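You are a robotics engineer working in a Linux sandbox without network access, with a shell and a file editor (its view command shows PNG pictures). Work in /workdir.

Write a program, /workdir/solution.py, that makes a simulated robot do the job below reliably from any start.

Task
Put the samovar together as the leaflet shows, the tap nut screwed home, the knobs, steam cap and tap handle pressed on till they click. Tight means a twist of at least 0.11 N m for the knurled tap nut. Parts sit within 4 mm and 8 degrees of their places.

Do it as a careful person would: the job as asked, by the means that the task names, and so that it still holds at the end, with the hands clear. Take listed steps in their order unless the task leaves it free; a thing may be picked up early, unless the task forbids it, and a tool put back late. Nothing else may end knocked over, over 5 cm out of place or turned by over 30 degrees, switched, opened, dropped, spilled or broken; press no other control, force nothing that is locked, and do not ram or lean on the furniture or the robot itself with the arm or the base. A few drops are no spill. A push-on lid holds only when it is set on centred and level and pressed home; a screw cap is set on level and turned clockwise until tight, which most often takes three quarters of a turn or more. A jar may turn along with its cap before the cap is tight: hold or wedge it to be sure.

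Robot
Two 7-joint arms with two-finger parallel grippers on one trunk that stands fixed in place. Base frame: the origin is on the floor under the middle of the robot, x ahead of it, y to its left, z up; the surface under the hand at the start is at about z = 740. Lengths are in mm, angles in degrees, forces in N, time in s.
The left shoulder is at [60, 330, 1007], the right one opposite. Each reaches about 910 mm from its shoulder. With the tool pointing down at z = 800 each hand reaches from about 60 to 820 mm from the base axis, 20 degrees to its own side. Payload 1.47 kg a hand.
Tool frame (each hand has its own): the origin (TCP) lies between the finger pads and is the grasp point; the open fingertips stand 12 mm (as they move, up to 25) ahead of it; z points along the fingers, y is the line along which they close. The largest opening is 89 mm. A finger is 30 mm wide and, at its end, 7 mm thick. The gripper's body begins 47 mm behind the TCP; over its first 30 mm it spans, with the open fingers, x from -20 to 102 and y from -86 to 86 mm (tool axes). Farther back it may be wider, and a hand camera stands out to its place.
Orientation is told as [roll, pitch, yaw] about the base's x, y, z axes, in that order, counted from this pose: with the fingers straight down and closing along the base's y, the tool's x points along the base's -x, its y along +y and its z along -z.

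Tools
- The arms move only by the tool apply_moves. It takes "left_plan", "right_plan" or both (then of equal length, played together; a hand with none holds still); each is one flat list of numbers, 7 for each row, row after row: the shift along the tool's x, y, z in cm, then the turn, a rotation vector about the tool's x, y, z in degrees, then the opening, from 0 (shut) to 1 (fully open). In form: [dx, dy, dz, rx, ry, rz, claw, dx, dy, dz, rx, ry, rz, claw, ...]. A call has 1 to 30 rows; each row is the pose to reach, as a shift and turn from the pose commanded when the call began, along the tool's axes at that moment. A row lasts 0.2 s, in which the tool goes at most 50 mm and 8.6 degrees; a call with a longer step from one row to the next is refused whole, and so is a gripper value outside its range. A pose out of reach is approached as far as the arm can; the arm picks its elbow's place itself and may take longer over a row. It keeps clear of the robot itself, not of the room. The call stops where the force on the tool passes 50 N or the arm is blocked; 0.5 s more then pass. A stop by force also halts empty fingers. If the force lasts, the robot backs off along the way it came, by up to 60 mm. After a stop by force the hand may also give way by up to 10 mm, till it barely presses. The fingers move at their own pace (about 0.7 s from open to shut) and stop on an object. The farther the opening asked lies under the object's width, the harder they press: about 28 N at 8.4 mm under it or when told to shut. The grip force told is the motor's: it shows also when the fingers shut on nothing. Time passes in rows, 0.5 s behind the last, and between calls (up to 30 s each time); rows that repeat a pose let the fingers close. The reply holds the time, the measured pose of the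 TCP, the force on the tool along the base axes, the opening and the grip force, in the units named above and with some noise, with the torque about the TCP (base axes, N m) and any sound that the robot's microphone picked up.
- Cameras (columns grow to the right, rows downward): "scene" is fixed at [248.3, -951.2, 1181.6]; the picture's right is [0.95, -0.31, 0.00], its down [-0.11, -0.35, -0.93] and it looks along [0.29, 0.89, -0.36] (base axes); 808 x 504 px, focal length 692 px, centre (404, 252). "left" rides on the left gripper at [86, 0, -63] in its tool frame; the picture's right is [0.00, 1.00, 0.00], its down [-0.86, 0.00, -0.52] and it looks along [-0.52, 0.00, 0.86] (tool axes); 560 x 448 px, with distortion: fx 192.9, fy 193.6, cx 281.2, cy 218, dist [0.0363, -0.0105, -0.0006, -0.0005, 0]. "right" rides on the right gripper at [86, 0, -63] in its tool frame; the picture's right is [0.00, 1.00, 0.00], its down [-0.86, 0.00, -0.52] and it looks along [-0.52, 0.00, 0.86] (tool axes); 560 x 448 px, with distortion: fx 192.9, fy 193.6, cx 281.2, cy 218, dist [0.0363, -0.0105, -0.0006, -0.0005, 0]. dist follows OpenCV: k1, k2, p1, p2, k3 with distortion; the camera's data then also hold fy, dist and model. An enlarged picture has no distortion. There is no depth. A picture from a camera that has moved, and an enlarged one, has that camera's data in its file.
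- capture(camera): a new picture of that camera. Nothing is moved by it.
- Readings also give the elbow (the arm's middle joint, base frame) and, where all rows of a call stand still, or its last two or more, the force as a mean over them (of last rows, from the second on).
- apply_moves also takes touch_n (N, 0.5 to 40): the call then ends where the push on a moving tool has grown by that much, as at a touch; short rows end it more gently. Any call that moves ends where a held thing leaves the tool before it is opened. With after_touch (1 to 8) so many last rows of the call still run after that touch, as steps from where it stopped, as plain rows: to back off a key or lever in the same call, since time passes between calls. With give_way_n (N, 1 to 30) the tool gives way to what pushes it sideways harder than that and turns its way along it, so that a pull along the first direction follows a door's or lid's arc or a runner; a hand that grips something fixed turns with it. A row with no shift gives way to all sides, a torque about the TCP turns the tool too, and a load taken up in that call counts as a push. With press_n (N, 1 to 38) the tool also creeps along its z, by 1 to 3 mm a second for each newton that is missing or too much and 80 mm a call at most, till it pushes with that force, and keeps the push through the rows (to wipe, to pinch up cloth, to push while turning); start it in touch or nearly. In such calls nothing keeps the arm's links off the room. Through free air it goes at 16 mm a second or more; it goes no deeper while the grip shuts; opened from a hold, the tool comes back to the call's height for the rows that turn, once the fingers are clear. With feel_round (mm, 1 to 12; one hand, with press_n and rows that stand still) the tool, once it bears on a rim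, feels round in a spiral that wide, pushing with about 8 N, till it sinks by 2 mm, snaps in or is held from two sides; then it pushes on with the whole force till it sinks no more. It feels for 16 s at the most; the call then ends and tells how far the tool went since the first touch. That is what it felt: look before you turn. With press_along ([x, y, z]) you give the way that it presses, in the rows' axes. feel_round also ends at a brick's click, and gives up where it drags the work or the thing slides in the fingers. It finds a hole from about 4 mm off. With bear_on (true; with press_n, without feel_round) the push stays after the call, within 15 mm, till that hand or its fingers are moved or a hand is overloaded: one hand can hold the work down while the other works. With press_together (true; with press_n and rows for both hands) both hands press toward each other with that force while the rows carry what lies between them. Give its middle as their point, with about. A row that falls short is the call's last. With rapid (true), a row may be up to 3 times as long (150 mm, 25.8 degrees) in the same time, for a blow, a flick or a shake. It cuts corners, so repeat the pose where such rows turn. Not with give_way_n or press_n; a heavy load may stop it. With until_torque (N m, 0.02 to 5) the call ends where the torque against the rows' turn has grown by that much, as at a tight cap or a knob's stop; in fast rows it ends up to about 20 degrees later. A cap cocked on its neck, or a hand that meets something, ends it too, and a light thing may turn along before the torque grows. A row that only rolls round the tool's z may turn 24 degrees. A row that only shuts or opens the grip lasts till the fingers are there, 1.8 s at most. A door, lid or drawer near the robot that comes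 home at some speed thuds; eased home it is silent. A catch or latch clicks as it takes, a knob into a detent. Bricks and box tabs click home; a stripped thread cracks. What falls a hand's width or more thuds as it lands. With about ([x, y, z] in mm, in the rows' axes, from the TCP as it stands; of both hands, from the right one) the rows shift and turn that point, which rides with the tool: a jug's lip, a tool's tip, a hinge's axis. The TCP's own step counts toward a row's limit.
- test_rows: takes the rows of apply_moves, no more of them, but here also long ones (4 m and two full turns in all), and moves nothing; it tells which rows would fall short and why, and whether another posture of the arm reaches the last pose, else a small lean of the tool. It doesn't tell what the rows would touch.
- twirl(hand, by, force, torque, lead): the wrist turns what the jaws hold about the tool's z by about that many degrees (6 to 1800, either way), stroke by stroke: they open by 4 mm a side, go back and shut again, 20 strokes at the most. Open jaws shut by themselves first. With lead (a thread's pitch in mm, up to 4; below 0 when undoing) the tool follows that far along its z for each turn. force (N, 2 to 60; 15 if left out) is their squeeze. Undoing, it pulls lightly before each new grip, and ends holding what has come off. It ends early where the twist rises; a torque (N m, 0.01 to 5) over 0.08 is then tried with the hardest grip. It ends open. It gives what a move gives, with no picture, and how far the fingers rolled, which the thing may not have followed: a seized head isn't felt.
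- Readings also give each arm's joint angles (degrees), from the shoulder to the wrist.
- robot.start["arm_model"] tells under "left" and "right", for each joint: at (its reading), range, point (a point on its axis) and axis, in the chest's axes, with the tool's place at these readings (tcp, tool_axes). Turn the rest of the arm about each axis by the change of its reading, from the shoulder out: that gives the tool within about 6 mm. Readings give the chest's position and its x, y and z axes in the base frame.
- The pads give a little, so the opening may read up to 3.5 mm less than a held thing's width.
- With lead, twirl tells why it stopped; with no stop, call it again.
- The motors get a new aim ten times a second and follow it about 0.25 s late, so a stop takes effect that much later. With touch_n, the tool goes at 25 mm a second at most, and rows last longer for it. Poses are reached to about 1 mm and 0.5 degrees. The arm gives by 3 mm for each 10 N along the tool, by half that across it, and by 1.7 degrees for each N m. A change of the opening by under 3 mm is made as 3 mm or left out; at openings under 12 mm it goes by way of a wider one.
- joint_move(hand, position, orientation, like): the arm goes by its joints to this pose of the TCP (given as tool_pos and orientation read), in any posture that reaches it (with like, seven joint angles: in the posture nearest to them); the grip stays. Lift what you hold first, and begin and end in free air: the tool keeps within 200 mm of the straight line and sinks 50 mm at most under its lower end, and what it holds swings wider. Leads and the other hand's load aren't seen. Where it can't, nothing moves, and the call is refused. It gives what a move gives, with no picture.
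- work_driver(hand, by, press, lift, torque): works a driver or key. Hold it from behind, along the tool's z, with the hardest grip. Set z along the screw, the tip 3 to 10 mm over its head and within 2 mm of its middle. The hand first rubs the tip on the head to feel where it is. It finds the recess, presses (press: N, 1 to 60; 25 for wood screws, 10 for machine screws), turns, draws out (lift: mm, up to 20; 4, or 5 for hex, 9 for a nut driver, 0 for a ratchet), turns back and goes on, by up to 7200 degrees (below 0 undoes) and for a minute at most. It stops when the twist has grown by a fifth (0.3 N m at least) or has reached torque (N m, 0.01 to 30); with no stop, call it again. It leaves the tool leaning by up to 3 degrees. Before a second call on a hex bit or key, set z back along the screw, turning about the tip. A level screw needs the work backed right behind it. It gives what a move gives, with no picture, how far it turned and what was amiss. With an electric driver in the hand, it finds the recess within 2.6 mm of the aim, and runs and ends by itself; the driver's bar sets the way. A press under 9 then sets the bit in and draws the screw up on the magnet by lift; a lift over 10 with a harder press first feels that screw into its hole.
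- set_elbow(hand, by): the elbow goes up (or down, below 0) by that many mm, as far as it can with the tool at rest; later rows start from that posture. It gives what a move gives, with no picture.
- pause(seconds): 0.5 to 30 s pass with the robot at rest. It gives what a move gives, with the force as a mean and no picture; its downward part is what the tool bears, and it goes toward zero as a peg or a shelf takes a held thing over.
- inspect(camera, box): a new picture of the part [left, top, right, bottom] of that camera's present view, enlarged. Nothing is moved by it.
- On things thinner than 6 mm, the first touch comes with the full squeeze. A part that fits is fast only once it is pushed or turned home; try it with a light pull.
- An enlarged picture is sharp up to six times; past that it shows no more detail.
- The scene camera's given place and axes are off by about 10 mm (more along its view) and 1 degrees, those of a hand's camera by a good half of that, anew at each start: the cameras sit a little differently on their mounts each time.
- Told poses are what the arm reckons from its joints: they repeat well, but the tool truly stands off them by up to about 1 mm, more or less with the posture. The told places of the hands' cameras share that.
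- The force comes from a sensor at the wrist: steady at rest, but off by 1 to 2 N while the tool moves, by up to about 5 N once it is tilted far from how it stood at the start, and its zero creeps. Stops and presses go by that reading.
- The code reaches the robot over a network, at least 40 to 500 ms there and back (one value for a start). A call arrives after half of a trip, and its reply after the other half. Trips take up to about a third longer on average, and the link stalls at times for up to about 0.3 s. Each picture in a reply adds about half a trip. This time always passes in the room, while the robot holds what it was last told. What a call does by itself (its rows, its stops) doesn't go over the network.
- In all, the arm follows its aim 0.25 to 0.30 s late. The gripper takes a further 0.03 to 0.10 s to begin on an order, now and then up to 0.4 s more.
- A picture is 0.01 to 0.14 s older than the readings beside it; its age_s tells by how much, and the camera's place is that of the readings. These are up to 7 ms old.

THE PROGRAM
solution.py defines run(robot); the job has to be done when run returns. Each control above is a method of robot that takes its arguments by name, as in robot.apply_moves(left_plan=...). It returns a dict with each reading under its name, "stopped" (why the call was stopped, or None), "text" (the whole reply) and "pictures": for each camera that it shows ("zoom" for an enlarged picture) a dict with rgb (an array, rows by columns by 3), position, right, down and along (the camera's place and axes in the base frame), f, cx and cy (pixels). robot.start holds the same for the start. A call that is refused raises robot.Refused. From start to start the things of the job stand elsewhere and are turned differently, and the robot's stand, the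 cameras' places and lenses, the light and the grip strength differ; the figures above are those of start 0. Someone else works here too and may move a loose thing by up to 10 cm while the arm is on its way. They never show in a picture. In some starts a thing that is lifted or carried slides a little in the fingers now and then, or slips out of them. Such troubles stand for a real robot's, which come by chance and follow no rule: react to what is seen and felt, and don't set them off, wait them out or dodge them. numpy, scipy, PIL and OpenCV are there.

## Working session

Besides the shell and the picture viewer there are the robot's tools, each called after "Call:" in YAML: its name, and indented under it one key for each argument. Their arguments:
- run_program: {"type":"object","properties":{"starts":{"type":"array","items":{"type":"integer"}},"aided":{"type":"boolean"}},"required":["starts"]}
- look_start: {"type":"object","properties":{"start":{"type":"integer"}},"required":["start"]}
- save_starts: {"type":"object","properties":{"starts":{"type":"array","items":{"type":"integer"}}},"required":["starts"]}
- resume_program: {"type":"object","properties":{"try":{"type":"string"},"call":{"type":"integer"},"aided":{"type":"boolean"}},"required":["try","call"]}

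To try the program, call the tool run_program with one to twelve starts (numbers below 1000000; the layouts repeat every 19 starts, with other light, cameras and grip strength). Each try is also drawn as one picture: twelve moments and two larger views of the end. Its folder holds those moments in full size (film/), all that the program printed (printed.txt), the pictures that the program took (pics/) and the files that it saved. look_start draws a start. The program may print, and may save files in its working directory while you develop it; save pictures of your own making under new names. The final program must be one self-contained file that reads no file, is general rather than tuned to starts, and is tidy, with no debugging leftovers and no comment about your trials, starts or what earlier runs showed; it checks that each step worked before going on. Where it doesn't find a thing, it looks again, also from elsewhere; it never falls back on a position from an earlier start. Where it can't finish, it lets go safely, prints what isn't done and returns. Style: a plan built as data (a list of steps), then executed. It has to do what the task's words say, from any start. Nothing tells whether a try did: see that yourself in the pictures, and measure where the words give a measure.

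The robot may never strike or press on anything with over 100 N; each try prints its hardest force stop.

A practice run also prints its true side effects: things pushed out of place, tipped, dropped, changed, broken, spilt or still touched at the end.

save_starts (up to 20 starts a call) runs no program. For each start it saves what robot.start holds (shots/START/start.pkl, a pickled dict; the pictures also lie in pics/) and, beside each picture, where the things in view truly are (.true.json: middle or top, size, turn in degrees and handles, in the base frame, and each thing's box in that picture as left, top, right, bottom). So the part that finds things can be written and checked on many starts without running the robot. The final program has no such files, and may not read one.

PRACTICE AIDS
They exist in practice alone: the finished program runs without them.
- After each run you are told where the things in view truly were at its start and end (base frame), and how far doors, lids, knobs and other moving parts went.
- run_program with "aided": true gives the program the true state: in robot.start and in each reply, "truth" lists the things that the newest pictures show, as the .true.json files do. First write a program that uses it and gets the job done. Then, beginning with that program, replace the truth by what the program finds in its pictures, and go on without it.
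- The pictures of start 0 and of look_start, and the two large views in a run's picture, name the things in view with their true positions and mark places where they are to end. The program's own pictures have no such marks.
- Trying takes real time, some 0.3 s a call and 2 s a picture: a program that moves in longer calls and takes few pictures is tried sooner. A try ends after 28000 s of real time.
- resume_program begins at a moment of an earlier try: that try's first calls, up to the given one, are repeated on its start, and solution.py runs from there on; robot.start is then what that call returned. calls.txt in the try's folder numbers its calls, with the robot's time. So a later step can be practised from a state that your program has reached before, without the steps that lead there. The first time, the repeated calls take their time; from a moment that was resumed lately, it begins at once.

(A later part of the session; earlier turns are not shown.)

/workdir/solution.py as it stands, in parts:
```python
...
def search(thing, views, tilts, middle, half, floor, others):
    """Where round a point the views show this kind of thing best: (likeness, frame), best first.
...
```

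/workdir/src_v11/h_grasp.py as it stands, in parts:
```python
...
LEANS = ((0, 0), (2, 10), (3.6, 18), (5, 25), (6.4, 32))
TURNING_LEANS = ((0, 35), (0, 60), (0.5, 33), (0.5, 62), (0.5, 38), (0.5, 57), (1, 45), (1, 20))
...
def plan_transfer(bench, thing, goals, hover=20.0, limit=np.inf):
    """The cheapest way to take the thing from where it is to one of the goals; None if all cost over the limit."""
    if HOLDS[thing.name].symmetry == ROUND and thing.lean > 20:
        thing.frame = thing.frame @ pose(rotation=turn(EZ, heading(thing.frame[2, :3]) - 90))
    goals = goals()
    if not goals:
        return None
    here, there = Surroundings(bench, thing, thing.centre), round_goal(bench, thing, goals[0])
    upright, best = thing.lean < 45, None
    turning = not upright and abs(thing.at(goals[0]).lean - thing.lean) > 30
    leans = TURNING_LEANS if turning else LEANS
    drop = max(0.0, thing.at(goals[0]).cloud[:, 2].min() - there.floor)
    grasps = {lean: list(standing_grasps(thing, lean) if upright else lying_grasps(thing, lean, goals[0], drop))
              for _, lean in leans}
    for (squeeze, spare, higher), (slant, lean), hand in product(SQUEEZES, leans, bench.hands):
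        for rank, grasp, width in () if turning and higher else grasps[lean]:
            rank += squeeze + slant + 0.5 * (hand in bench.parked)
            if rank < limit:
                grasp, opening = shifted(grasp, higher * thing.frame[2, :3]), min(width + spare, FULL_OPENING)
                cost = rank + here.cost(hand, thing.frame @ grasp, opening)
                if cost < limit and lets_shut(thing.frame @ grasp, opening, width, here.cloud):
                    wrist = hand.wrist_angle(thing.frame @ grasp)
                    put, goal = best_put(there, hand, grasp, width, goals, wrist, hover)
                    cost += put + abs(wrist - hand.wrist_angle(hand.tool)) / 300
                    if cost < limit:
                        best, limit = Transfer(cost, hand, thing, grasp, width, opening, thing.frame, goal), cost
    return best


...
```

```bash
cd /workdir; grep -n -A22 "^HOLDS" src/*.py | cut -c1-170; ls shots | sort -n | tr '\n' ' '; head -c 600 dev/dv.py; ./lg 036_start168 0 100000 | grep -i -n "handle" | cut -c1-220 | head -50
```

```text
src/f_plan.py:22:HOLDS = {
src/f_plan.py-23-    "drip bowl": Hold(58, 18, 27, lying=((0, 16, 0, 57, 0),)),
src/f_plan.py-24-    "tap cone": Hold(10, 26, 46),
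src/f_plan.py-25-    "tap nut": Hold(27, 1.5, 12),
src/f_plan.py-26-    "tap handle": Hold(5.7, 20, 34, symmetry=180, lies=103,
src/f_plan.py-27-                       lying=((0, 27, 0, 31.5, 0), (2, 19, 0, 31.5, 0), (2, 35, 0, 31.5, 0), (3, -5, 0, 17, 0))),
src/f_plan.py-28-    "grip": Hold(18, 31, 31, lies=90, lying=((0, 31, 0, 18, 0), (2, 19, 0, 18, 0), (2, 43, 0, 18, 0))),
src/f_plan.py-29-    "fire tube": Hold(42, 115, 140, lying=((0, 127, 0, 42, 0), (0.1, 70, 0, 42, 0), (1, 13, 0, 42, 0))),
src/f_plan.py-30-    "basket": Hold(12.8, 63.5, 74, lying=((0, 69, 0, 12.8, 0), (0, 28, 0, 35, 0))),
src/f_plan.py-31-    "lid": Hold(52, 17, 30, symmetry=360),
src/f_plan.py-32-    "steam cap": Hold(17, 1.5, 10, lying=((0, 7, 0, 17, 0), (0, 3, 0, 17, 0))),
src/f_plan.py-33-    "knob": Hold(20, 5, 20, lying=((0, 15, 0, 20, 0), (0, 12, 0, 20, 0))),
src/f_plan.py-34-    "crown": Hold(76, 20, 42, lying=((0, 31, 0, 74.5, 0), (0, 6, 0, 50, 0))),
src/f_plan.py-35-    "teapot": Hold(54, 59, 70, symmetry=360, lying=((0, 70, 0, 54, 0), (0, 74, 0, 54, 0))),
src/f_plan.py-36-    "strainer": Hold(53, 37, 45, lying=((0, 41, 0, 53, 0), (0, 18, 0, 42.5, 0))),
src/f_plan.py-37-    "teapot lid": Hold(16.5, 15.5, 29, lying=((0, 7, 0, 52, 0),)),
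src/f_plan.py-38-}
src/f_plan.py-39-
src/f_plan.py-40-
src/f_plan.py-41-@dataclass(frozen=True, eq=False)
src/f_plan.py-42-class Step:
src/f_plan.py-43-    """One part put in its place.
src/f_plan.py-44-
0 1 2 3 4 5 6 7 8 9 10 11 12 13 14 15 16 17 18 19 20 21 22 23 24 25 26 27 28 29 30 31 32 33 34 35 36 37 38 import pickle,glob,sys,time,json
for _f in sorted(glob.glob('/workdir/src/*.py')): exec(compile(open(_f).read(),_f,'exec'))
np.set_printoptions(suppress=True,precision=2,linewidth=200)
_a=np.arctan2(.5171,.8559)
NOM=pose([86.2,0,-63.4],np.array([[0,1,0],[-np.cos(_a),0,-np.sin(_a)],[-np.sin(_a),0,np.cos(_a)]]).T)
def draw(view,things,S=1,gamma=.7):
    im=(255*(view.rgb/255.)**gamma).astype('u1'); im=cv2.resize(im,None,fx=S,fy=S,interpolation=cv2.INTER_CUBIC)
    for t in things:
        P,n,o=view.edges_of(t,things)
        for q,oo in zip((view.pixels(P)+.5)*S-.5,o): cv2.circle(im,(int(q[0]*130:[46] search tap handle [0.71 0.64 0.29 0.29] [465.7 -341.1 755.55] lean 103 (([0.97,0.69,-0.09]),103,-106.0)
306:[332] == state tap handle
312:[340] see readings tap handle 0.71 [0.18 -0.06 0.14 -6.29 1.83 0.68] at [465.85 -341.15 756.02] lean 103.2 err (([0.92,-0.14,0.14]),103,-106.0)
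313:[340] see readings tap handle 0.7 [-0. -0. 0.01 -0.15 0.08 -0.04] at [465.85 -341.15 756.03] lean 103.2 err (([0.92,-0.14,0.17]),103,-106.0)
314:[340] see readings tap handle 0.7 [0.16 -0.05 -3.74 -7.05 2.25 0.59] at [465.83 -341.13 756.14] lean 103.0 err (([0.88,-0.15,0.32]),103,-106.0)
315:[340] see readings tap handle 0.7 [0.02 -0.02 -0.09 0.5 -0.28 0.05] at [465.84 -341.15 756.04] lean 103.1 err (([0.92,-0.14,0.18]),103,-106.0)
316:[340] see readings tap handle 0.53 [-0.09 -0.44 -1.03 -13.69 0.86 -1.18] at [465.57 -341.53 762.85] lean 106.4 err (([0.93,-0.64,5.82]),103,-106.0)
317:[340] see readings tap handle 0.55 [-0.25 -0. -0.61 2.32 -2.57 0.28] at [465.32 -341.53 762.24] lean 108.2 err (([0.93,-0.48,4.58]),103,-106.0)
318:[340] see readings tap handle 0.43 [-0.54 -1.27 -3.05 -0.94 6.78 0.05] at [465.13 -342.36 765.83] lean 96.9 err (([-0. ,-0.66,12.27]),103,-106.0)
319:[340] see readings tap handle 0.44 [-0.06 0.36 -1.57 0.27 2.01 0.88] at [465.07 -342.01 764.26] lean 94.9 err (([-0.24,-0.6 ,11.44]),103,-106.0)
320:[340] search tap handle [0.38] [442.63 -332.84 743.33] lean 0 (([-2.36,2.18,13.7]),103,-106.0)
321:[340] search tap handle [0.7 0.63 0.28] [465.82 -341.25 755.87] lean 103 (([0.86,-0.33,0.03]),103,-106.0)
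322:[340] plan tap handle right cost 8.0 tilt -0>-0 open 31 to [459.64 -132.52 755.88]
325:[343] see pick tap handle 0.76 [0.28 -0.01 -0.02 0.05 -0.16 0.39] at [466.14 -341.16 755.87] lean 103.1 err (([1.17,-0.28,0.01]),103,-106.0)
328:[346] see pick tap handle 0.84 [-0.29 0.35 -0.15 -0.18 0.02 1.05] at [466.01 -340.28 755.72] lean 103.2 err (([0.93,0.22,-0.15]),103,-105.0)
333:[351] see follow_slide tap handle 0.82 [-0.11 -0. 5.92 0. -0.01 -0.04] at [460.23 -134.28 770.14] lean 102.9 err (([0.96,-0.1 ,0.36]),103,-76.0)
343:[363] see readings tap handle 0.69 [0.65 -0.66 -0.68 1.38 0.71 0.04] at [460.02 -134.24 754.53] lean 102.5 err (([0.69,0.03,-1.1]),103,-77.0)
344:[363] see readings tap handle 0.67 [0.17 -0.05 -0.63 1.1 0.64 -0.17] at [460.18 -134.29 753.9] lean 102.1 err (([0.79,0.13,-1.59]),103,-77.0)
345:[363] see readings tap handle 0.62 [0.64 0.69 -3. -8.09 -0.1 0.38] at [460.01 -132.89 756.21] lean 101.0 err (([0.78,0.53,1.14]),103,-77.0)
346:[363] see readings tap handle 0.69 [-0.21 -1.24 -0.48 4.92 -1.05 -1.61] at [459.79 -134.13 755.73] lean 103.2 err (([0.51,0.24,-0.15]),103,-77.0)
347:[363] see readings tap handle 0.55 [0.63 -0.18 -2.31 1.16 0.88 -0.4] at [459.99 -133.75 760.9] lean 102.3 err (([0.62,0.65,5.35]),103,-77.0)
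348:[363] see readings tap handle 0.55 [0.01 -0.02 -0.24 0.46 0.15 -0.22] at [460. -133.78 760.66] lean 102.2 err (([0.6 ,0.74,5.13]),103,-77.0)
349:[363] see readings tap handle 0.46 [0.19 0.3 -2.42 -1.24 -2.2 0.95] at [459.56 -133.27 765.79] lean 104.7 err (([0.57,0.46,9.36]),103,-77.0)
350:[363] see readings tap handle 0.5 [0.24 -0.18 -1.96 -14.19 -0.93 -1.9] at [459.79 -133.45 763.83] lean 101.8 err (([0.7 ,-0.28,8.45]),103,-77.0)
351:[363] search tap handle [0.33] [434.24 -141.21 744.63] lean 0 (([-4.77,-2.24,15.]),103,-77.0)
352:[363] search tap handle [0.69 0.62] [459.82 -134.11 755.84] lean 103 (([0.57,0.15,-0.09]),103,-77.0)
353:[363] plan tap handle left cost 5.0 tilt 57>-38 open 52 to [441.45 -157.25 745.18]
358:[368] see pick tap handle 0.73 [-1.27 0.2 -0.04 -0.07 0.12 0.52] at [458.54 -133.92 755.84] lean 102.9 err (([-0.73,0.25,0.08]),103,-77.0)
361:[371] see pick tap handle 0.85 [0.52 0.14 -0.07 -0.01 0.15 -0.42] at [458.96 -133.37 755.78] lean 102.7 err (([-0.36,-0.05,0.07]),102,-77.0)
364:[373] !! TEST drop tap handle
366:[374] !! trouble in place the tap handle slipped out of the fingers
376:[402] search tap handle [0.66 0.6 0. 0.] [414.73 -162.69 756.14] lean 104 (([1.76,-1.09,-0.04]),103,-106.0)
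377:[402] search tap handle [0.31 0.29 0.29 0.24] [389.87 -152.96 743.55] lean 0 (([-3.1 ,3.08,13.92]),103,-106.0)
381:[417] search tap handle [0.68 0.67 0.34 0.34] [414.42 -162.68 755.82] lean 104 (([1.4 ,-1.24,-0.31]),103,-106.0)
382:[417] search tap handle [0.36 0.34 0.3 0.28] [408.63 -160.72 745.61] lean 0 (([15.69,-4.74,15.99]),103,-106.0)
388:[434] search tap handle [0.65 0.64 0.42 0.36] [412.37 -162.3 755.54] lean 103 (([-0.38,0.38,-0.18]),103,-106.0)
389:[434] search tap handle [0.26 0.25 0.25 0.22] [715.6 73.17 740.49] lean 0 (([322.6 ,229.22,10.87]),103,-106.0)
393:[449] search tap handle [0.31 0.27 0.26 0.24] [609.43 626.26 751.69] lean 102 (([197.23,774. ,-3.78]),103,-106.0)
394:[449] search tap handle [0.31 0.2 0.18 0.16] [632.05 569.73 740.2] lean 0 (([239.04,725.71,10.58]),103,-106.0)
399:[456] see readings tap handle 0.67 [-0.7 0.02 0.18 10.98 -3.51 1.37] at [413.72 -162.66 756.01] lean 104.3 err (([0.88,-0.71,-0.25]),103,-106.0)
400:[456] see readings tap handle 0.67 [0.03 0.03 0.01 1.38 -0.42 0.7] at [413.76 -162.63 756.02] lean 104.3 err (([0.88,-0.79,-0.24]),103,-106.0)
401:[456] see readings tap handle 0.67 [-0.71 0.32 -2.84 -2.78 1.17 -2.14] at [413.71 -162.36 756.98] lean 103.5 err (([0.8 ,-0.42,0.98]),103,-106.0)
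402:[456] see readings tap handle 0.67 [0.01 -0.01 -0.06 0.28 -0.21 -0.02] at [413.73 -162.37 756.93] lean 103.7 err (([0.83,-0.41,0.88]),103,-106.0)
403:[456] see readings tap handle 0.55 [-0.83 0.06 -2.17 14.31 -1.93 0.09] at [413.6 -162.62 761.66] lean 101.6 err (([0.72,-0.03,6.36]),103,-106.0)
404:[456] see readings tap handle 0.56 [-0.03 -0.26 -1.81 2.13 -0.7 -0.04] at [413.56 -162.88 759.85] lean 101.6 err (([0.74,-0.12,4.56]),103,-106.0)
405:[456] see readings tap handle 0.48 [-1. 0.61 -3.62 0.75 6.22 1.95] at [413.42 -162.07 765.2] lean 97.7 err (([-0.21,-1.27,11.35]),103,-106.0)
406:[456] see readings tap handle 0.49 [0.05 -0.01 -0.48 -1.9 -0.19 -0.17] at [413.48 -162.07 764.72] lean 98.3 err (([-0.13,-1.32,10.64]),103,-106.0)
407:[456] search tap handle [0.37] [389.25 -156.09 743.96] lean 0 (([-3.74,-0.11,14.33]),103,-106.0)
408:[456] search tap handle [0.68 0.64] [413.74 -162.32 756.12] lean 104 (([0.92,-0.11,0.1]),103,-106.0)
412:[462] see readings tap handle 0.66 [-0.14 0.02 0.45 2.26 -1.53 0.66] at [413.64 -162.31 756.33] lean 103.8 err (([0.83,-0.12,0.23]),103,-106.0)
```

```bash
cd /workdir; export OMP_NUM_THREADS=1; python3 - <<'E'
p='src/h_grasp.py'; s=open(p).read()
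a='''    leans = TURNING_LEANS if turning else LEANS
'''
b='''    leans = TURNING_LEANS if turning else LEANS
    deep_only = turning or (not upright and thing.name == "tap handle")
'''
assert s.count(a)==1; s=s.replace(a,b)
a='() if turning and higher else'; assert s.count(a)==1; s=s.replace(a,'() if deep_only and higher else')
open(p,'w').write(s)
E
cp -r src src_v12; python3 build.py clean; awk 'length>120' solution.py | wc -l
python3 - <<'E'
import ast,re,collections
s=open('/workdir/solution.py').read(); t=ast.parse(s)
names=collections.Counter(re.findall(r'[A-Za-z_]\w*',s))
print('once:',[n.name for n in ast.walk(t) if isinstance(n,(ast.FunctionDef,ast.ClassDef)) and names[n.name]<2])
print('const once:',[n.id for n in ast.walk(t) if isinstance(n,ast.Name) and isinstance(n.ctx,ast.Store) and names[n.id]<2])
print('imports once:',[a.asname or a.name for n in ast.walk(t) if isinstance(n,(ast.Import,ast.ImportFrom)) for a in n.names if names[(a.asname or a.name).split('.')[0]]<2])
print([l for l in s.splitlines() if re.search(r'truth|open\(|pickle|TEST|debug|start \d|trial',l)])
E
head -30 solution.py; (timeout 200 python3 dev/plantest.py 17 0 & timeout 200 python3 dev/plantest.py 18 1; wait)
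```

```text
0
once: []
const once: []
imports once: []
[]
"""Put the samovar together as the leaflet shows.

The parts are described as turned shapes.  Their edges are fitted to the hand cameras' pictures,
on the trays, in the fingers and on the samovar.  PLAN lists the leaflet's steps; each is picked,
carried, seated and checked before the next begins.  Lengths are in mm, angles in degrees.
"""
from contextlib import suppress
from copy import copy
from dataclasses import dataclass, field
from itertools import product, takewhile

import cv2
import numpy as np
from numpy.linalg import inv as inverse
from scipy.optimize import least_squares
from scipy.spatial import KDTree
from scipy.spatial.transform import Rotation

TABLE_Z = 740.0
TRAY_FLOOR = 4.0
FULL_OPENING = 88.8
EX, EY, EZ = np.eye(3)


# ---------------------------------------------------------------- poses

def unit(v):
    return v / np.maximum(np.linalg.norm(v, axis=-1, keepdims=True), 1e-9)

Traceback (most recent call last):
  File "/workdir/dev/plantest.py", line 41, in <module>
    for st in PLAN: A.do(st)
                    ~~~~^^^^
  File "/workdir/src/i_job.py", line 61, in do
    self.persist(getattr(self, work), step, thing)
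    ~~~~~~~~~~~~^^^^^^^^^^^^^^^^^^^^^^^^^^^^^^^^^^
  File "/workdir/src/i_job.py", line 22, in persist
    return action(*arguments)
  File "/workdir/src/i_job.py", line 457, in centre
    for _ in bench.round_trip(hand, pot.centre, 220)]
             ~~~~~~~~~~~~~~~~^^^^^^^^^^^^^^^^^^^^^^^
  File "/workdir/src/g_bench.py", line 161, in round_trip
    self.visit(hand, point, distance, wrist)
    ~~~~~~~~~~^^^^^^^^^^^^^^^^^^^^^^^^^^^^^^
  File "/workdir/src/g_bench.py", line 156, in visit
    self.travel(hand, shifted(tool, lift * EZ), 24.0)
    ~~~~~~~~~~~^^^^^^^^^^^^^^^^^^^^^^^^^^^^^^^^^^^^^^
  File "/workdir/src/g_bench.py", line 99, in travel
    self.park(other)
    ~~~~~~~~~^^^^^^^
  File "/workdir/src/g_bench.py", line 143, in park
    self.cross(hand, pose(hand.shoulder + [270, hand.sign * 155, 70], rotation), 25.0)
    ~~~~~~~~~~^^^^^^^^^^^^^^^^^^^^^^^^^^^^^^^^^^^^^^^^^^^^^^^^^^^^^^^^^^^^^^^^^^^^^^^^
  File "/workdir/src/g_bench.py", line 135, in cross
    hand.go(*raised[1:], near=40.0 if heights[-1] > goal[2, 3] + 1 else margin - 7)
    ~~~~~~~^^^^^^^^^^^^^^^^^^^^^^^^^^^^^^^^^^^^^^^^^^^^^^^^^^^^^^^^^^^^^^^^^^^^^^^^
  File "/workdir/src/e_hand.py", line 129, in go
    stopped = self.move(*way, **options)
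  File "/workdir/src/e_hand.py", line 119, in move
    stopped = self.play(batch + batch[-1:] * (0 if tools else rest), **options)
  File "/workdir/src/e_hand.py", line 105, in play
    return self.note(self.robot.apply_moves(**{f"{self.side}_plan": self.rows(tools)}, **options))
                     ^^^^^^^^^^^^^^^^^^^^^^
AttributeError: type object 'R' has no attribute 'apply_moves'
Traceback (most recent call last):
  File "/workdir/dev/plantest.py", line 41, in <module>
    for st in PLAN: A.do(st)
                    ~~~~^^^^
  File "/workdir/src/i_job.py", line 61, in do
    self.persist(getattr(self, work), step, thing)
    ~~~~~~~~~~~~^^^^^^^^^^^^^^^^^^^^^^^^^^^^^^^^^^
  File "/workdir/src/i_job.py", line 22, in persist
    return action(*arguments)
  File "/workdir/src/i_job.py", line 457, in centre
    for _ in bench.round_trip(hand, pot.centre, 220)]
             ~~~~~~~~~~~~~~~~^^^^^^^^^^^^^^^^^^^^^^^
  File "/workdir/src/g_bench.py", line 161, in round_trip
    self.visit(hand, point, distance, wrist)
    ~~~~~~~~~~^^^^^^^^^^^^^^^^^^^^^^^^^^^^^^
  File "/workdir/src/g_bench.py", line 156, in visit
    self.travel(hand, shifted(tool, lift * EZ), 24.0)
    ~~~~~~~~~~~^^^^^^^^^^^^^^^^^^^^^^^^^^^^^^^^^^^^^^
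  File "/workdir/src/g_bench.py", line 103, in travel
    self.cross(hand, goal, margin, opening)
    ~~~~~~~~~~^^^^^^^^^^^^^^^^^^^^^^^^^^^^^
  File "/workdir/src/g_bench.py", line 135, in cross
    hand.go(*raised[1:], near=40.0 if heights[-1] > goal[2, 3] + 1 else margin - 7)
    ~~~~~~~^^^^^^^^^^^^^^^^^^^^^^^^^^^^^^^^^^^^^^^^^^^^^^^^^^^^^^^^^^^^^^^^^^^^^^^^
  File "/workdir/src/e_hand.py", line 129, in go
    stopped = self.move(*way, **options)
  File "/workdir/src/e_hand.py", line 119, in move
    stopped = self.play(batch + batch[-1:] * (0 if tools else rest), **options)
  File "/workdir/src/e_hand.py", line 105, in play
    return self.note(self.robot.apply_moves(**{f"{self.side}_plan": self.rows(tools)}, **options))
                     ^^^^^^^^^^^^^^^^^^^^^^
AttributeError: type object 'R' has no attribute 'apply_moves'
```

Call:
run_program:
  starts: [245,246,247,248,249,250,251,252,253,254]
  aided: false

```text
start 245: the program ran to its end; ended at 968 s after 466 calls; force stops 0; side effects: none; picture: runs/037_start245/film.png
truly, at the start (base frame, mm): samovar body middle [513.0, 29.0, 815.0], turned -3.0 degrees; copper drip bowl middle [492.0, -230.0, 757.0], turned -90.0 degrees; tap cone middle [345.0, -319.0, 767.0], turned 12.0 degrees; wooden handle grip middle [365.0, -180.0, 754.0], turned -90.0 degrees; wooden handle grip middle [408.0, -235.0, 753.0], turned 105.0 degrees; copper fire tube middle [509.0, 277.0, 814.0], turned -86.0 degrees; charcoal basket middle [568.0, -205.0, 782.0], turned 114.0 degrees; samovar lid middle [395.0, 409.0, 759.0], turned -84.0 degrees; samovar crown middle [362.0, 259.0, 765.0], turned -162.0 degrees; china teapot middle [544.0, 395.0, 779.0], turned -85.0 degrees; tea strainer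 middle [555.0, -270.0, 766.0], turned -90.0 degrees; china teapot lid middle [555.0, -360.0, 759.0], turned -90.0 degrees; knurled tap nut middle [387.0, -369.0, 750.0], turned 85.0 degrees; tap handle middle [457.0, -381.0, 751.0], turned 43.0 degrees; black lid knob middle [327.0, -357.0, 755.0], turned -146.0 degrees; black lid knob middle [465.0, -314.0, 755.0], turned -83.0 degrees
truly, at the end (base frame, mm): samovar body middle [512.0, 28.0, 815.0], turned -4.0 degrees; copper drip bowl middle [506.0, -62.0, 759.0], turned -138.0 degrees; tap cone middle [508.0, -37.0, 829.0], turned 25.0 degrees; wooden handle grip middle [412.0, 89.0, 870.0], turned -3.0 degrees; wooden handle grip middle [619.0, 75.0, 870.0], turned 177.0 degrees; copper fire tube middle [515.0, 82.0, 862.0], turned -114.0 degrees; charcoal basket middle [516.0, 81.0, 908.0], turned 150.0 degrees; samovar lid middle [515.0, 81.0, 899.0], turned -4.0 degrees; samovar crown middle [516.0, 82.0, 941.0], turned 180.0 degrees; china teapot middle [516.0, 82.0, 987.0], turned -4.0 degrees; tea strainer middle [515.0, 82.0, 1008.0], turned -57.0 degrees; china teapot lid middle [515.0, 82.0, 1039.0], turned -44.0 degrees; knurled tap nut middle [508.0, -36.0, 826.0], turned 104.0 degrees; tap handle middle [508.0, -37.0, 863.0], turned -3.0 degrees; black lid knob middle [567.0, 78.0, 908.0], turned 15.0 degrees; black lid knob middle [463.0, 84.0, 908.0], turned -39.0 degrees
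The samovar is put together.

start 246: the program ran to its end; ended at 1084 s after 499 calls; force stops 0; side effects: none; picture: runs/037_start246/film.png
truly, at the start (base frame, mm): samovar body middle [416.0, -30.0, 815.0], turned -88.0 degrees; copper drip bowl middle [411.0, -291.0, 757.0], turned -2.0 degrees; tap cone middle [404.0, -449.0, 767.0], turned -136.0 degrees; wooden handle grip middle [315.0, -230.0, 754.0], turned -90.0 degrees; wooden handle grip middle [315.0, -285.0, 754.0], turned -90.0 degrees; copper fire tube middle [530.0, 189.0, 814.0], turned -94.0 degrees; charcoal basket middle [505.0, -235.0, 782.0], turned -90.0 degrees; samovar lid middle [353.0, 334.0, 759.0], turned -91.0 degrees; samovar crown middle [338.0, 183.0, 765.0], turned 45.0 degrees; china teapot middle [522.0, 345.0, 779.0], turned 145.0 degrees; tea strainer middle [505.0, -320.0, 766.0], turned -90.0 degrees; china teapot lid middle [505.0, -410.0, 759.0], turned -90.0 degrees; knurled tap nut middle [367.0, -355.0, 750.0], turned -112.0 degrees; tap handle middle [447.0, -381.0, 751.0], turned -113.0 degrees; black lid knob middle [245.0, -263.0, 751.0], turned -11.0 degrees; black lid knob middle [316.0, -406.0, 755.0], turned -143.0 degrees
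truly, at the end (base frame, mm): samovar body middle [416.0, -31.0, 815.0], turned -88.0 degrees; copper drip bowl middle [327.0, -35.0, 759.0], turned 52.0 degrees; tap cone middle [351.0, -33.0, 829.0], turned -72.0 degrees; wooden handle grip middle [468.0, 75.0, 870.0], turned -88.0 degrees; wooden handle grip middle [476.0, -133.0, 870.0], turned -88.0 degrees; copper fire tube middle [470.0, -30.0, 862.0], turned -124.0 degrees; charcoal basket middle [470.0, -30.0, 908.0], turned -70.0 degrees; samovar lid middle [470.0, -29.0, 899.0], turned -87.0 degrees; samovar crown middle [470.0, -29.0, 941.0], turned 18.0 degrees; china teapot middle [470.0, -30.0, 987.0], turned -87.0 degrees; tea strainer middle [471.0, -30.0, 1008.0], turned -60.0 degrees; china teapot lid middle [472.0, -30.0, 1039.0], turned -41.0 degrees; knurled tap nut middle [352.0, -33.0, 826.0], turned -64.0 degrees; tap handle middle [351.0, -33.0, 863.0], turned 92.0 degrees; black lid knob middle [467.0, 23.0, 908.0], turned 26.0 degrees; black lid knob middle [473.0, -81.0, 908.0], turned -103.0 degrees
The samovar is put together.

start 247: the program ran to its end; ended at 1025 s after 525 calls; force stops 0; side effects: none; picture: runs/037_start247/film.png
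truly, at the start (base frame, mm): samovar body middle [562.0, 38.0, 815.0], turned 178.0 degrees; copper drip bowl middle [542.0, -230.0, 757.0], turned -90.0 degrees; tap cone middle [509.0, -292.0, 767.0], turned 15.0 degrees; wooden handle grip middle [401.0, -180.0, 755.0], turned -120.0 degrees; wooden handle grip middle [415.0, -235.0, 754.0], turned -90.0 degrees; copper fire tube middle [557.0, 254.0, 814.0], turned -29.0 degrees; charcoal basket middle [635.0, -355.0, 782.0], turned 36.0 degrees; samovar lid middle [447.0, 395.0, 759.0], turned -91.0 degrees; samovar crown middle [406.0, 245.0, 765.0], turned -117.0 degrees; china teapot middle [623.0, 400.0, 779.0], turned 7.0 degrees; tea strainer middle [629.0, -274.0, 766.0], turned -177.0 degrees; china teapot lid middle [395.0, -329.0, 759.0], turned 94.0 degrees; knurled tap nut middle [477.0, -230.0, 750.0], turned -115.0 degrees; tap handle middle [483.0, -336.0, 751.0], turned 119.0 degrees; black lid knob middle [336.0, -327.0, 751.0], turned 75.0 degrees; black lid knob middle [427.0, -397.0, 755.0], turned 29.0 degrees
truly, at the end (base frame, mm): samovar body middle [563.0, 40.0, 815.0], turned 179.0 degrees; copper drip bowl middle [566.0, 129.0, 759.0], turned -60.0 degrees; tap cone middle [564.0, 104.0, 829.0], turned 23.0 degrees; wooden handle grip middle [666.0, -19.0, 870.0], turned 178.0 degrees; wooden handle grip middle [458.0, -9.0, 870.0], turned -2.0 degrees; copper fire tube middle [561.0, -14.0, 862.0], turned -53.0 degrees; charcoal basket middle [562.0, -14.0, 908.0], turned 77.0 degrees; samovar lid middle [561.0, -14.0, 899.0], turned 179.0 degrees; samovar crown middle [561.0, -14.0, 941.0], turned -133.0 degrees; china teapot middle [560.0, -14.0, 987.0], turned 178.0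 degrees; tea strainer middle [562.0, -14.0, 1008.0], turned -156.0 degrees; china teapot lid middle [563.0, -14.0, 1039.0], turned 125.0 degrees; knurled tap nut middle [564.0, 104.0, 826.0], turned -104.0 degrees; tap handle middle [564.0, 104.0, 863.0], turned 179.0 degrees; black lid knob middle [613.0, -15.0, 908.0], turned 90.0 degrees; black lid knob middle [509.0, -12.0, 908.0], turned 103.0 degrees
Trouble: the crown is no longer where it was
The samovar is put together.

start 248: the program ran to its end; ended at 1123 s after 544 calls; force stops 0; side effects: none; picture: runs/037_start248/film.png
truly, at the start (base frame, mm): samovar body middle [380.0, -29.0, 815.0], turned -98.0 degrees; copper drip bowl middle [442.0, -280.0, 757.0], turned -90.0 degrees; tap cone middle [346.0, -335.0, 767.0], turned -47.0 degrees; wooden handle grip middle [245.0, -462.0, 749.0], turned 171.0 degrees; wooden handle grip middle [425.0, -350.0, 753.0], turned 85.0 degrees; copper fire tube middle [529.0, 204.0, 814.0], turned -87.0 degrees; charcoal basket middle [487.0, -213.0, 782.0], turned 88.0 degrees; samovar lid middle [365.0, 336.0, 759.0], turned -87.0 degrees; samovar crown middle [401.0, 203.0, 765.0], turned 137.0 degrees; china teapot middle [512.0, 333.0, 779.0], turned -87.0 degrees; tea strainer middle [505.0, -320.0, 766.0], turned -90.0 degrees; china teapot lid middle [516.0, -392.0, 759.0], turned 79.0 degrees; knurled tap nut middle [338.0, -407.0, 750.0], turned -149.0 degrees; tap handle middle [410.0, -423.0, 751.0], turned -11.0 degrees; black lid knob middle [250.0, -278.0, 751.0], turned -16.0 degrees; black lid knob middle [306.0, -329.0, 755.0], turned -53.0 degrees
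truly, at the end (base frame, mm): samovar body middle [380.0, -29.0, 815.0], turned -98.0 degrees; copper drip bowl middle [291.0, -15.0, 759.0], turned -51.0 degrees; tap cone middle [315.0, -19.0, 829.0], turned 7.0 degrees; wooden handle grip middle [419.0, -139.0, 870.0], turned -98.0 degrees; wooden handle grip middle [449.0, 67.0, 870.0], turned 81.0 degrees; copper fire tube middle [433.0, -36.0, 862.0], turned -124.0 degrees; charcoal basket middle [433.0, -35.0, 908.0], turned 110.0 degrees; samovar lid middle [434.0, -36.0, 899.0], turned -99.0 degrees; samovar crown middle [433.0, -35.0, 941.0], turned 111.0 degrees; china teapot middle [432.0, -37.0, 987.0], turned -99.0 degrees; tea strainer middle [432.0, -36.0, 1008.0], turned -45.0 degrees; china teapot lid middle [432.0, -37.0, 1039.0], turned 131.0 degrees; knurled tap nut middle [316.0, -19.0, 826.0], turned -81.0 degrees; tap handle middle [315.0, -19.0, 863.0], turned 83.0 degrees; black lid knob middle [426.0, -87.0, 908.0], turned -70.0 degrees; copper steam cap middle [384.0, -28.0, 904.0], turned -33.0 degrees
Trouble: the steam cap is no longer where it was
The samovar is put together.

start 249: the program ran to its end; ended at 950 s after 480 calls; force stops 0; side effects: none; picture: runs/037_start249/film.png
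truly, at the start (base frame, mm): samovar body middle [437.0, 95.0, 815.0], turned -98.0 degrees; copper drip bowl middle [492.0, -180.0, 757.0], turned -90.0 degrees; tap cone middle [384.0, -251.0, 767.0], turned -170.0 degrees; wooden handle grip middle [264.0, -162.0, 749.0], turned 24.0 degrees; wooden handle grip middle [365.0, -185.0, 754.0], turned -90.0 degrees; copper fire tube middle [569.0, 302.0, 814.0], turned -89.0 degrees; charcoal basket middle [516.0, -116.0, 782.0], turned -157.0 degrees; samovar lid middle [410.0, 440.0, 759.0], turned -89.0 degrees; samovar crown middle [448.0, 300.0, 765.0], turned 7.0 degrees; china teapot middle [557.0, 431.0, 779.0], turned -89.0 degrees; tea strainer middle [555.0, -220.0, 766.0], turned -90.0 degrees; china teapot lid middle [527.0, -310.0, 759.0], turned 150.0 degrees; knurled tap nut middle [353.0, -326.0, 750.0], turned 34.0 degrees; tap handle middle [420.0, -355.0, 752.0], turned 24.0 degrees; black lid knob middle [417.0, -136.0, 755.0], turned 156.0 degrees; black lid knob middle [417.0, -241.0, 755.0], turned -19.0 degrees
truly, at the end (base frame, mm): samovar body middle [438.0, 93.0, 815.0], turned -98.0 degrees; copper drip bowl middle [349.0, 104.0, 759.0], turned 173.0 degrees; tap cone middle [373.0, 102.0, 829.0], turned -140.0 degrees; wooden handle grip middle [478.0, -17.0, 870.0], turned 83.0 degrees; wooden handle grip middle [506.0, 189.0, 870.0], turned -97.0 degrees; copper fire tube middle [491.0, 86.0, 862.0], turned -108.0 degrees; charcoal basket middle [491.0, 86.0, 908.0], turned -146.0 degrees; samovar lid middle [491.0, 87.0, 899.0], turned -97.0 degrees; samovar crown middle [491.0, 87.0, 941.0], turned -20.0 degrees; china teapot middle [491.0, 86.0, 987.0], turned -98.0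 degrees; tea strainer middle [492.0, 87.0, 1008.0], turned -53.0 degrees; china teapot lid middle [492.0, 87.0, 1039.0], turned -168.0 degrees; knurled tap nut middle [374.0, 102.0, 826.0], turned 83.0 degrees; tap handle middle [373.0, 102.0, 863.0], turned 83.0 degrees; black lid knob middle [497.0, 139.0, 908.0], turned -139.0 degrees; black lid knob middle [484.0, 36.0, 908.0], turned 6.0 degrees
The samovar is put together.

start 250: the program ran to its end; ended at 1104 s after 545 calls; force stops 0; side effects: none; picture: runs/037_start250/film.png
truly, at the start (base frame, mm): samovar body middle [509.0, 28.0, 815.0], turned -95.0 degrees; copper drip bowl middle [538.0, -295.0, 757.0], turned -172.0 degrees; tap cone middle [570.0, -356.0, 767.0], turned 132.0 degrees; wooden handle grip middle [418.0, -183.0, 754.0], turned -89.0 degrees; wooden handle grip middle [419.0, -282.0, 753.0], turned -97.0 degrees; copper fire tube middle [556.0, 232.0, 814.0], turned 52.0 degrees; charcoal basket middle [608.0, -184.0, 782.0], turned -89.0 degrees; samovar lid middle [461.0, 395.0, 759.0], turned -93.0 degrees; samovar crown middle [457.0, 238.0, 765.0], turned 81.0 degrees; china teapot middle [623.0, 413.0, 779.0], turned 177.0 degrees; tea strainer middle [610.0, -269.0, 766.0], turned -89.0 degrees; china teapot lid middle [629.0, -387.0, 759.0], turned 5.0 degrees; knurled tap nut middle [434.0, -355.0, 750.0], turned -122.0 degrees; tap handle middle [450.0, -401.0, 751.0], turned -88.0 degrees; black lid knob middle [483.0, -181.0, 755.0], turned -89.0 degrees; black lid knob middle [502.0, -401.0, 755.0], turned 138.0 degrees
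truly, at the end (base frame, mm): samovar body middle [509.0, 29.0, 815.0], turned -95.0 degrees; copper drip bowl middle [420.0, 39.0, 759.0], turned -73.0 degrees; tap cone middle [444.0, 35.0, 829.0], turned 172.0 degrees; wooden handle grip middle [574.0, 127.0, 870.0], turned -96.0 degrees; wooden handle grip middle [554.0, -79.0, 870.0], turned -95.0 degrees; copper fire tube middle [562.0, 24.0, 862.0], turned 34.0 degrees; charcoal basket middle [562.0, 24.0, 908.0], turned -63.0 degrees; samovar lid middle [563.0, 23.0, 899.0], turned -95.0 degrees; samovar crown middle [562.0, 23.0, 941.0], turned 70.0 degrees; china teapot middle [563.0, 24.0, 987.0], turned -95.0 degrees; tea strainer middle [564.0, 23.0, 1008.0], turned -64.0 degrees; china teapot lid middle [565.0, 24.0, 1039.0], turned 51.0 degrees; knurled tap nut middle [445.0, 35.0, 826.0], turned -57.0 degrees; tap handle middle [444.0, 35.0, 863.0], turned 84.0 degrees; black lid knob middle [568.0, 75.0, 908.0], turned -72.0 degrees; black lid knob middle [558.0, -29.0, 908.0], turned 170.0 degrees
Trouble: the grip is no longer where it was
The samovar is put together.

start 251: the program ran to its end; ended at 1634 s after 766 calls; force stops 0; side effects: none; picture: runs/037_start251/film.png
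truly, at the start (base frame, mm): samovar body middle [397.0, -98.0, 815.0], turned -91.0 degrees; copper drip bowl middle [435.0, -341.0, 757.0], turned 92.0 degrees; tap cone middle [429.0, -485.0, 767.0], turned -2.0 degrees; wooden handle grip middle [284.0, -403.0, 753.0], turned 6.0 degrees; wooden handle grip middle [284.0, -315.0, 753.0], turned 134.0 degrees; copper fire tube middle [462.0, 136.0, 814.0], turned -22.0 degrees; charcoal basket middle [505.0, -285.0, 782.0], turned -90.0 degrees; samovar lid middle [369.0, 291.0, 759.0], turned -94.0 degrees; samovar crown middle [359.0, 156.0, 765.0], turned -94.0 degrees; china teapot middle [515.0, 270.0, 779.0], turned -94.0 degrees; tea strainer middle [525.0, -361.0, 766.0], turned -25.0 degrees; china teapot lid middle [505.0, -460.0, 759.0], turned -90.0 degrees; knurled tap nut middle [317.0, -496.0, 750.0], turned -33.0 degrees; tap handle middle [333.0, -420.0, 751.0], turned 114.0 degrees; black lid knob middle [380.0, -280.0, 755.0], turned -90.0 degrees; black lid knob middle [372.0, -347.0, 755.0], turned -17.0 degrees
truly, at the end (base frame, mm): samovar body middle [397.0, -97.0, 815.0], turned -91.0 degrees; copper drip bowl middle [307.0, -94.0, 759.0], turned -153.0 degrees; tap cone middle [332.0, -96.0, 829.0], turned 58.0 degrees; wooden handle grip middle [448.0, -202.0, 870.0], turned 89.0 degrees; wooden handle grip middle [453.0, 6.0, 870.0], turned -91.0 degrees; copper fire tube middle [450.0, -98.0, 862.0], turned -39.0 degrees; charcoal basket middle [449.0, -98.0, 908.0], turned -61.0 degrees; samovar lid middle [450.0, -98.0, 899.0], turned -93.0 degrees; samovar crown middle [450.0, -98.0, 941.0], turned -114.0 degrees; china teapot middle [450.0, -98.0, 987.0], turned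 -93.0 degrees; tea strainer middle [450.0, -98.0, 1008.0], turned 35.0 degrees; china teapot lid middle [451.0, -99.0, 1039.0], turned -76.0 degrees; knurled tap nut middle [332.0, -96.0, 826.0], turned 35.0 degrees; tap handle middle [332.0, -96.0, 863.0], turned -92.0 degrees; black lid knob middle [453.0, -46.0, 908.0], turned 4.0 degrees; black lid knob middle [447.0, -150.0, 908.0], turned 1.0 degrees
Trouble: the tap handle slipped out of the fingers
Trouble: no hand can take the tap handle to its place
Trouble: the teapot lid slipped out of the fingers
The samovar is put together.

start 252: the program ran to its end; ended at 882 s after 455 calls; force stops 0; side effects: none; picture: runs/037_start252/film.png
truly, at the start (base frame, mm): samovar body middle [409.0, 104.0, 815.0], turned -94.0 degrees; copper drip bowl middle [442.0, -180.0, 757.0], turned -90.0 degrees; tap cone middle [347.0, -239.0, 767.0], turned -31.0 degrees; wooden handle grip middle [315.0, -130.0, 754.0], turned -90.0 degrees; wooden handle grip middle [315.0, -185.0, 754.0], turned -90.0 degrees; copper fire tube middle [433.0, 296.0, 814.0], turned -96.0 degrees; charcoal basket middle [504.0, -115.0, 782.0], turned 82.0 degrees; samovar lid middle [348.0, 440.0, 759.0], turned -90.0 degrees; samovar crown middle [348.0, 305.0, 765.0], turned -90.0 degrees; china teapot middle [511.0, 457.0, 779.0], turned 170.0 degrees; tea strainer middle [505.0, -220.0, 766.0], turned -90.0 degrees; china teapot lid middle [485.0, -313.0, 759.0], turned -69.0 degrees; knurled tap nut middle [295.0, -346.0, 750.0], turned 76.0 degrees; tap handle middle [361.0, -313.0, 751.0], turned -36.0 degrees; black lid knob middle [274.0, -234.0, 755.0], turned -50.0 degrees; black lid knob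 middle [380.0, -185.0, 755.0], turned -90.0 degrees
truly, at the end (base frame, mm): samovar body middle [409.0, 104.0, 815.0], turned -95.0 degrees; copper drip bowl middle [320.0, 110.0, 759.0], turned -79.0 degrees; tap cone middle [344.0, 109.0, 829.0], turned -5.0 degrees; wooden handle grip middle [472.0, 204.0, 870.0], turned -95.0 degrees; wooden handle grip middle [455.0, -5.0, 870.0], turned -95.0 degrees; copper fire tube middle [462.0, 99.0, 862.0], turned -123.0 degrees; charcoal basket middle [461.0, 99.0, 908.0], turned 104.0 degrees; samovar lid middle [462.0, 99.0, 899.0], turned -93.0 degrees; samovar crown middle [462.0, 100.0, 941.0], turned -108.0 degrees; china teapot middle [462.0, 99.0, 987.0], turned -94.0 degrees; tea strainer middle [462.0, 99.0, 1008.0], turned -53.0 degrees; china teapot lid middle [461.0, 99.0, 1039.0], turned -24.0 degrees; knurled tap nut middle [344.0, 109.0, 826.0], turned 117.0 degrees; tap handle middle [344.0, 109.0, 863.0], turned 84.0 degrees; black lid knob middle [460.0, 47.0, 908.0], turned -26.0 degrees; black lid knob middle [465.0, 151.0, 908.0], turned -57.0 degrees
The samovar is put together.

start 253: the program ran to its end; ended at 2120 s after 895 calls; force stops 0; side effects: none; picture: runs/037_start253/film.png
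truly, at the start (base frame, mm): samovar body middle [398.0, -53.0, 815.0], turned -82.0 degrees; copper drip bowl middle [443.0, -334.0, 757.0], turned -93.0 degrees; tap cone middle [430.0, -496.0, 767.0], turned -161.0 degrees; wooden handle grip middle [319.0, -276.0, 754.0], turned -93.0 degrees; wooden handle grip middle [315.0, -350.0, 753.0], turned 76.0 degrees; copper fire tube middle [424.0, 160.0, 814.0], turned -1.0 degrees; charcoal basket middle [534.0, -300.0, 782.0], turned 51.0 degrees; samovar lid middle [334.0, 288.0, 759.0], turned -89.0 degrees; samovar crown middle [312.0, 142.0, 765.0], turned -156.0 degrees; china teapot middle [504.0, 241.0, 779.0], turned 0.0 degrees; tea strainer middle [503.0, -377.0, 766.0], turned -93.0 degrees; china teapot lid middle [516.0, -495.0, 759.0], turned -9.0 degrees; knurled tap nut middle [503.0, -436.0, 750.0], turned 178.0 degrees; tap handle middle [398.0, -448.0, 751.0], turned 20.0 degrees; black lid knob middle [267.0, -479.0, 755.0], turned 125.0 degrees; black lid knob middle [387.0, -360.0, 755.0], turned -174.0 degrees
truly, at the end (base frame, mm): samovar body middle [398.0, -53.0, 815.0], turned -82.0 degrees; copper drip bowl middle [310.0, -66.0, 759.0], turned 74.0 degrees; tap cone middle [333.0, -63.0, 829.0], turned -38.0 degrees; wooden handle grip middle [438.0, 58.0, 870.0], turned -82.0 degrees; wooden handle grip middle [466.0, -149.0, 870.0], turned 98.0 degrees; copper fire tube middle [450.0, -47.0, 862.0], turned -24.0 degrees; charcoal basket middle [451.0, -46.0, 908.0], turned 90.0 degrees; samovar lid middle [451.0, -47.0, 899.0], turned -81.0 degrees; samovar crown middle [451.0, -47.0, 941.0], turned -176.0 degrees; china teapot middle [450.0, -47.0, 987.0], turned -82.0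 degrees; tea strainer middle [451.0, -47.0, 1008.0], turned -56.0 degrees; china teapot lid middle [451.0, -47.0, 1039.0], turned 47.0 degrees; knurled tap nut middle [334.0, -63.0, 826.0], turned -119.0 degrees; tap handle middle [333.0, -63.0, 863.0], turned 99.0 degrees; black lid knob middle [458.0, -99.0, 908.0], turned 150.0 degrees; black lid knob middle [443.0, 4.0, 908.0], turned -119.0 degrees
Trouble: the tap cone slipped out of the fingers
Trouble: the fingers missed the tap cone, or took more than that
Trouble: the fingers missed the tap cone, or took more than that
Trouble: the fingers have a poor hold on the teapot
Trouble: the teapot slipped out of the fingers
The samovar is put together.

start 254: the program ran to its end; ended at 2205 s after 1107 calls; force stops 0; side effects: none; picture: runs/037_start254/film.png
truly, at the start (base frame, mm): samovar body middle [475.0, -24.0, 815.0], turned -102.0 degrees; copper drip bowl middle [478.0, -416.0, 757.0], turned 14.0 degrees; tap cone middle [501.0, -277.0, 767.0], turned -30.0 degrees; wooden handle grip middle [365.0, -230.0, 754.0], turned -90.0 degrees; wooden handle grip middle [466.0, -355.0, 753.0], turned 89.0 degrees; copper fire tube middle [575.0, 211.0, 814.0], turned 170.0 degrees; charcoal basket middle [555.0, -235.0, 782.0], turned -90.0 degrees; samovar lid middle [426.0, 342.0, 759.0], turned -87.0 degrees; samovar crown middle [383.0, 198.0, 765.0], turned -132.0 degrees; china teapot middle [573.0, 340.0, 779.0], turned -87.0 degrees; tea strainer middle [555.0, -320.0, 766.0], turned -90.0 degrees; china teapot lid middle [574.0, -414.0, 759.0], turned 180.0 degrees; knurled tap nut middle [343.0, -386.0, 750.0], turned 70.0 degrees; tap handle middle [354.0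, -436.0, 751.0], turned 172.0 degrees; black lid knob middle [286.0, -383.0, 751.0], turned 166.0 degrees; black lid knob middle [405.0, -390.0, 755.0], turned 70.0 degrees
truly, at the end (base frame, mm): samovar body middle [475.0, -23.0, 815.0], turned -102.0 degrees; copper drip bowl middle [387.0, -4.0, 760.0], turned 78.0 degrees; tap cone middle [411.0, -10.0, 829.0], turned 7.0 degrees; wooden handle grip middle [550.0, 67.0, 870.0], turned -102.0 degrees; wooden handle grip middle [508.0, -136.0, 870.0], turned 78.0 degrees; copper fire tube middle [527.0, -34.0, 862.0], turned 142.0 degrees; charcoal basket middle [528.0, -33.0, 908.0], turned -63.0 degrees; samovar lid middle [528.0, -35.0, 899.0], turned -97.0 degrees; samovar crown middle [383.0, 198.0, 765.0], turned -132.0 degrees; china teapot middle [573.0, 340.0, 779.0], turned -87.0 degrees; tea strainer middle [555.0, -320.0, 766.0], turned -90.0 degrees; china teapot lid middle [574.0, -414.0, 759.0], turned 180.0 degrees; knurled tap nut middle [412.0, -10.0, 826.0], turned 120.0 degrees; tap handle middle [411.0, -10.0, 863.0], turned -102.0 degrees; black lid knob middle [411.0, -131.0, 751.0], turned -30.0 degrees; black lid knob middle [535.0, 17.0, 908.0], turned 71.0 degrees
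Trouble: the tap handle slipped out of the fingers
Trouble: the knob slipped out of the fingers
Trouble: the knob slipped out of the fingers
Trouble: the knob is no longer where it was
Trouble: the fingers missed the knob, or took more than that
Trouble: the fingers missed the knob, or took more than that
Trouble: the fingers missed the knob, or took more than that
Trouble: the knob is no longer where it was
Trouble: the knob is no longer where it was
Trouble: the knob is no longer where it was
Trouble: the fingers missed the knob, or took more than that
Trouble: the fingers missed the knob, or took more than that
Trouble: the knob does not go into its place
Given up: the knob does not go into its place.  Not done: knob, crown, teapot, strainer, teapot lid.
```

```bash
cd /workdir; ls runs/037_start254 runs/037_start254/film; ls runs/037_start254/pics | wc -l; cat dev/cl.py; head -5 runs/037_start254/calls.txt | cut -c1-250; cmp solution.py <(cat solution.py) && echo same
```

```text
runs/037_start254:
calls.txt
film
film.png
pics
printed.txt
solution.py

runs/037_start254/film:
00_0s.png
01_66s.png
02_157s.png
03_228s.png
04_327s.png
05_453s.png
06_727s.png
07_1029s.png
08_1391s.png
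09_1632s.png
10_1911s.png
11_2205s.png
986
exec(open('/workdir/dev/dv.py').read())
def cpics(d):
    fs=sorted(glob.glob(f'/workdir/runs/{d}/pics/*_zoom.json'),key=lambda f:int(f.split('/')[-1].split('_')[0]))
    calls=[int(l.split()[0]) for l in open(f'/workdir/runs/{d}/calls.txt') if 'inspect' in l]
    return dict(zip(calls,fs))
def cpic(f):
    p=json.load(open(f)); p['rgb']=cv2.imread(f[:-4]+'png')[...,::-1]; return p
def csurvey(d,side=0):
    "views of the tray survey of a clean run"
    Z=list(cpics(d).values())[17*side:17*side+17]; m=Mount(NOM,np.ones(3))
    v0=View(cpic(Z[0]),m,88.8); near=np.array([450,300*(1-2*side),740.])
    table=v0.colours(near+grid(280,10)+[90,-50*(1-2*side),0]); wood=table[np.argsort(table[:,2]/table[:,0])][len(table)//8:len(table)//2]
    m.balance=WOOD/np.median(wood,axis=0); mid,_=tray_region(v0,near)
    V=[View(stitched([cpic(f) for f in Z[1+4*i:5+4*i]]),m,88.8) for i in range(4)]
    tray=fit_tray(V,mid); ground=carry(tray,grid(200,4)); beyond=beyond_tray(tray,ground)
    m.balance=WOOD/np.median(np.vstack([v.colours(ground[beyond>10]) for v in V]),axis=0)
    return V,tray,m
1 2.1 s apply_moves
2 5.2 s apply_moves
3 5.4 s inspect
4 7.7 s apply_moves
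5 7.8 s inspect
same
```

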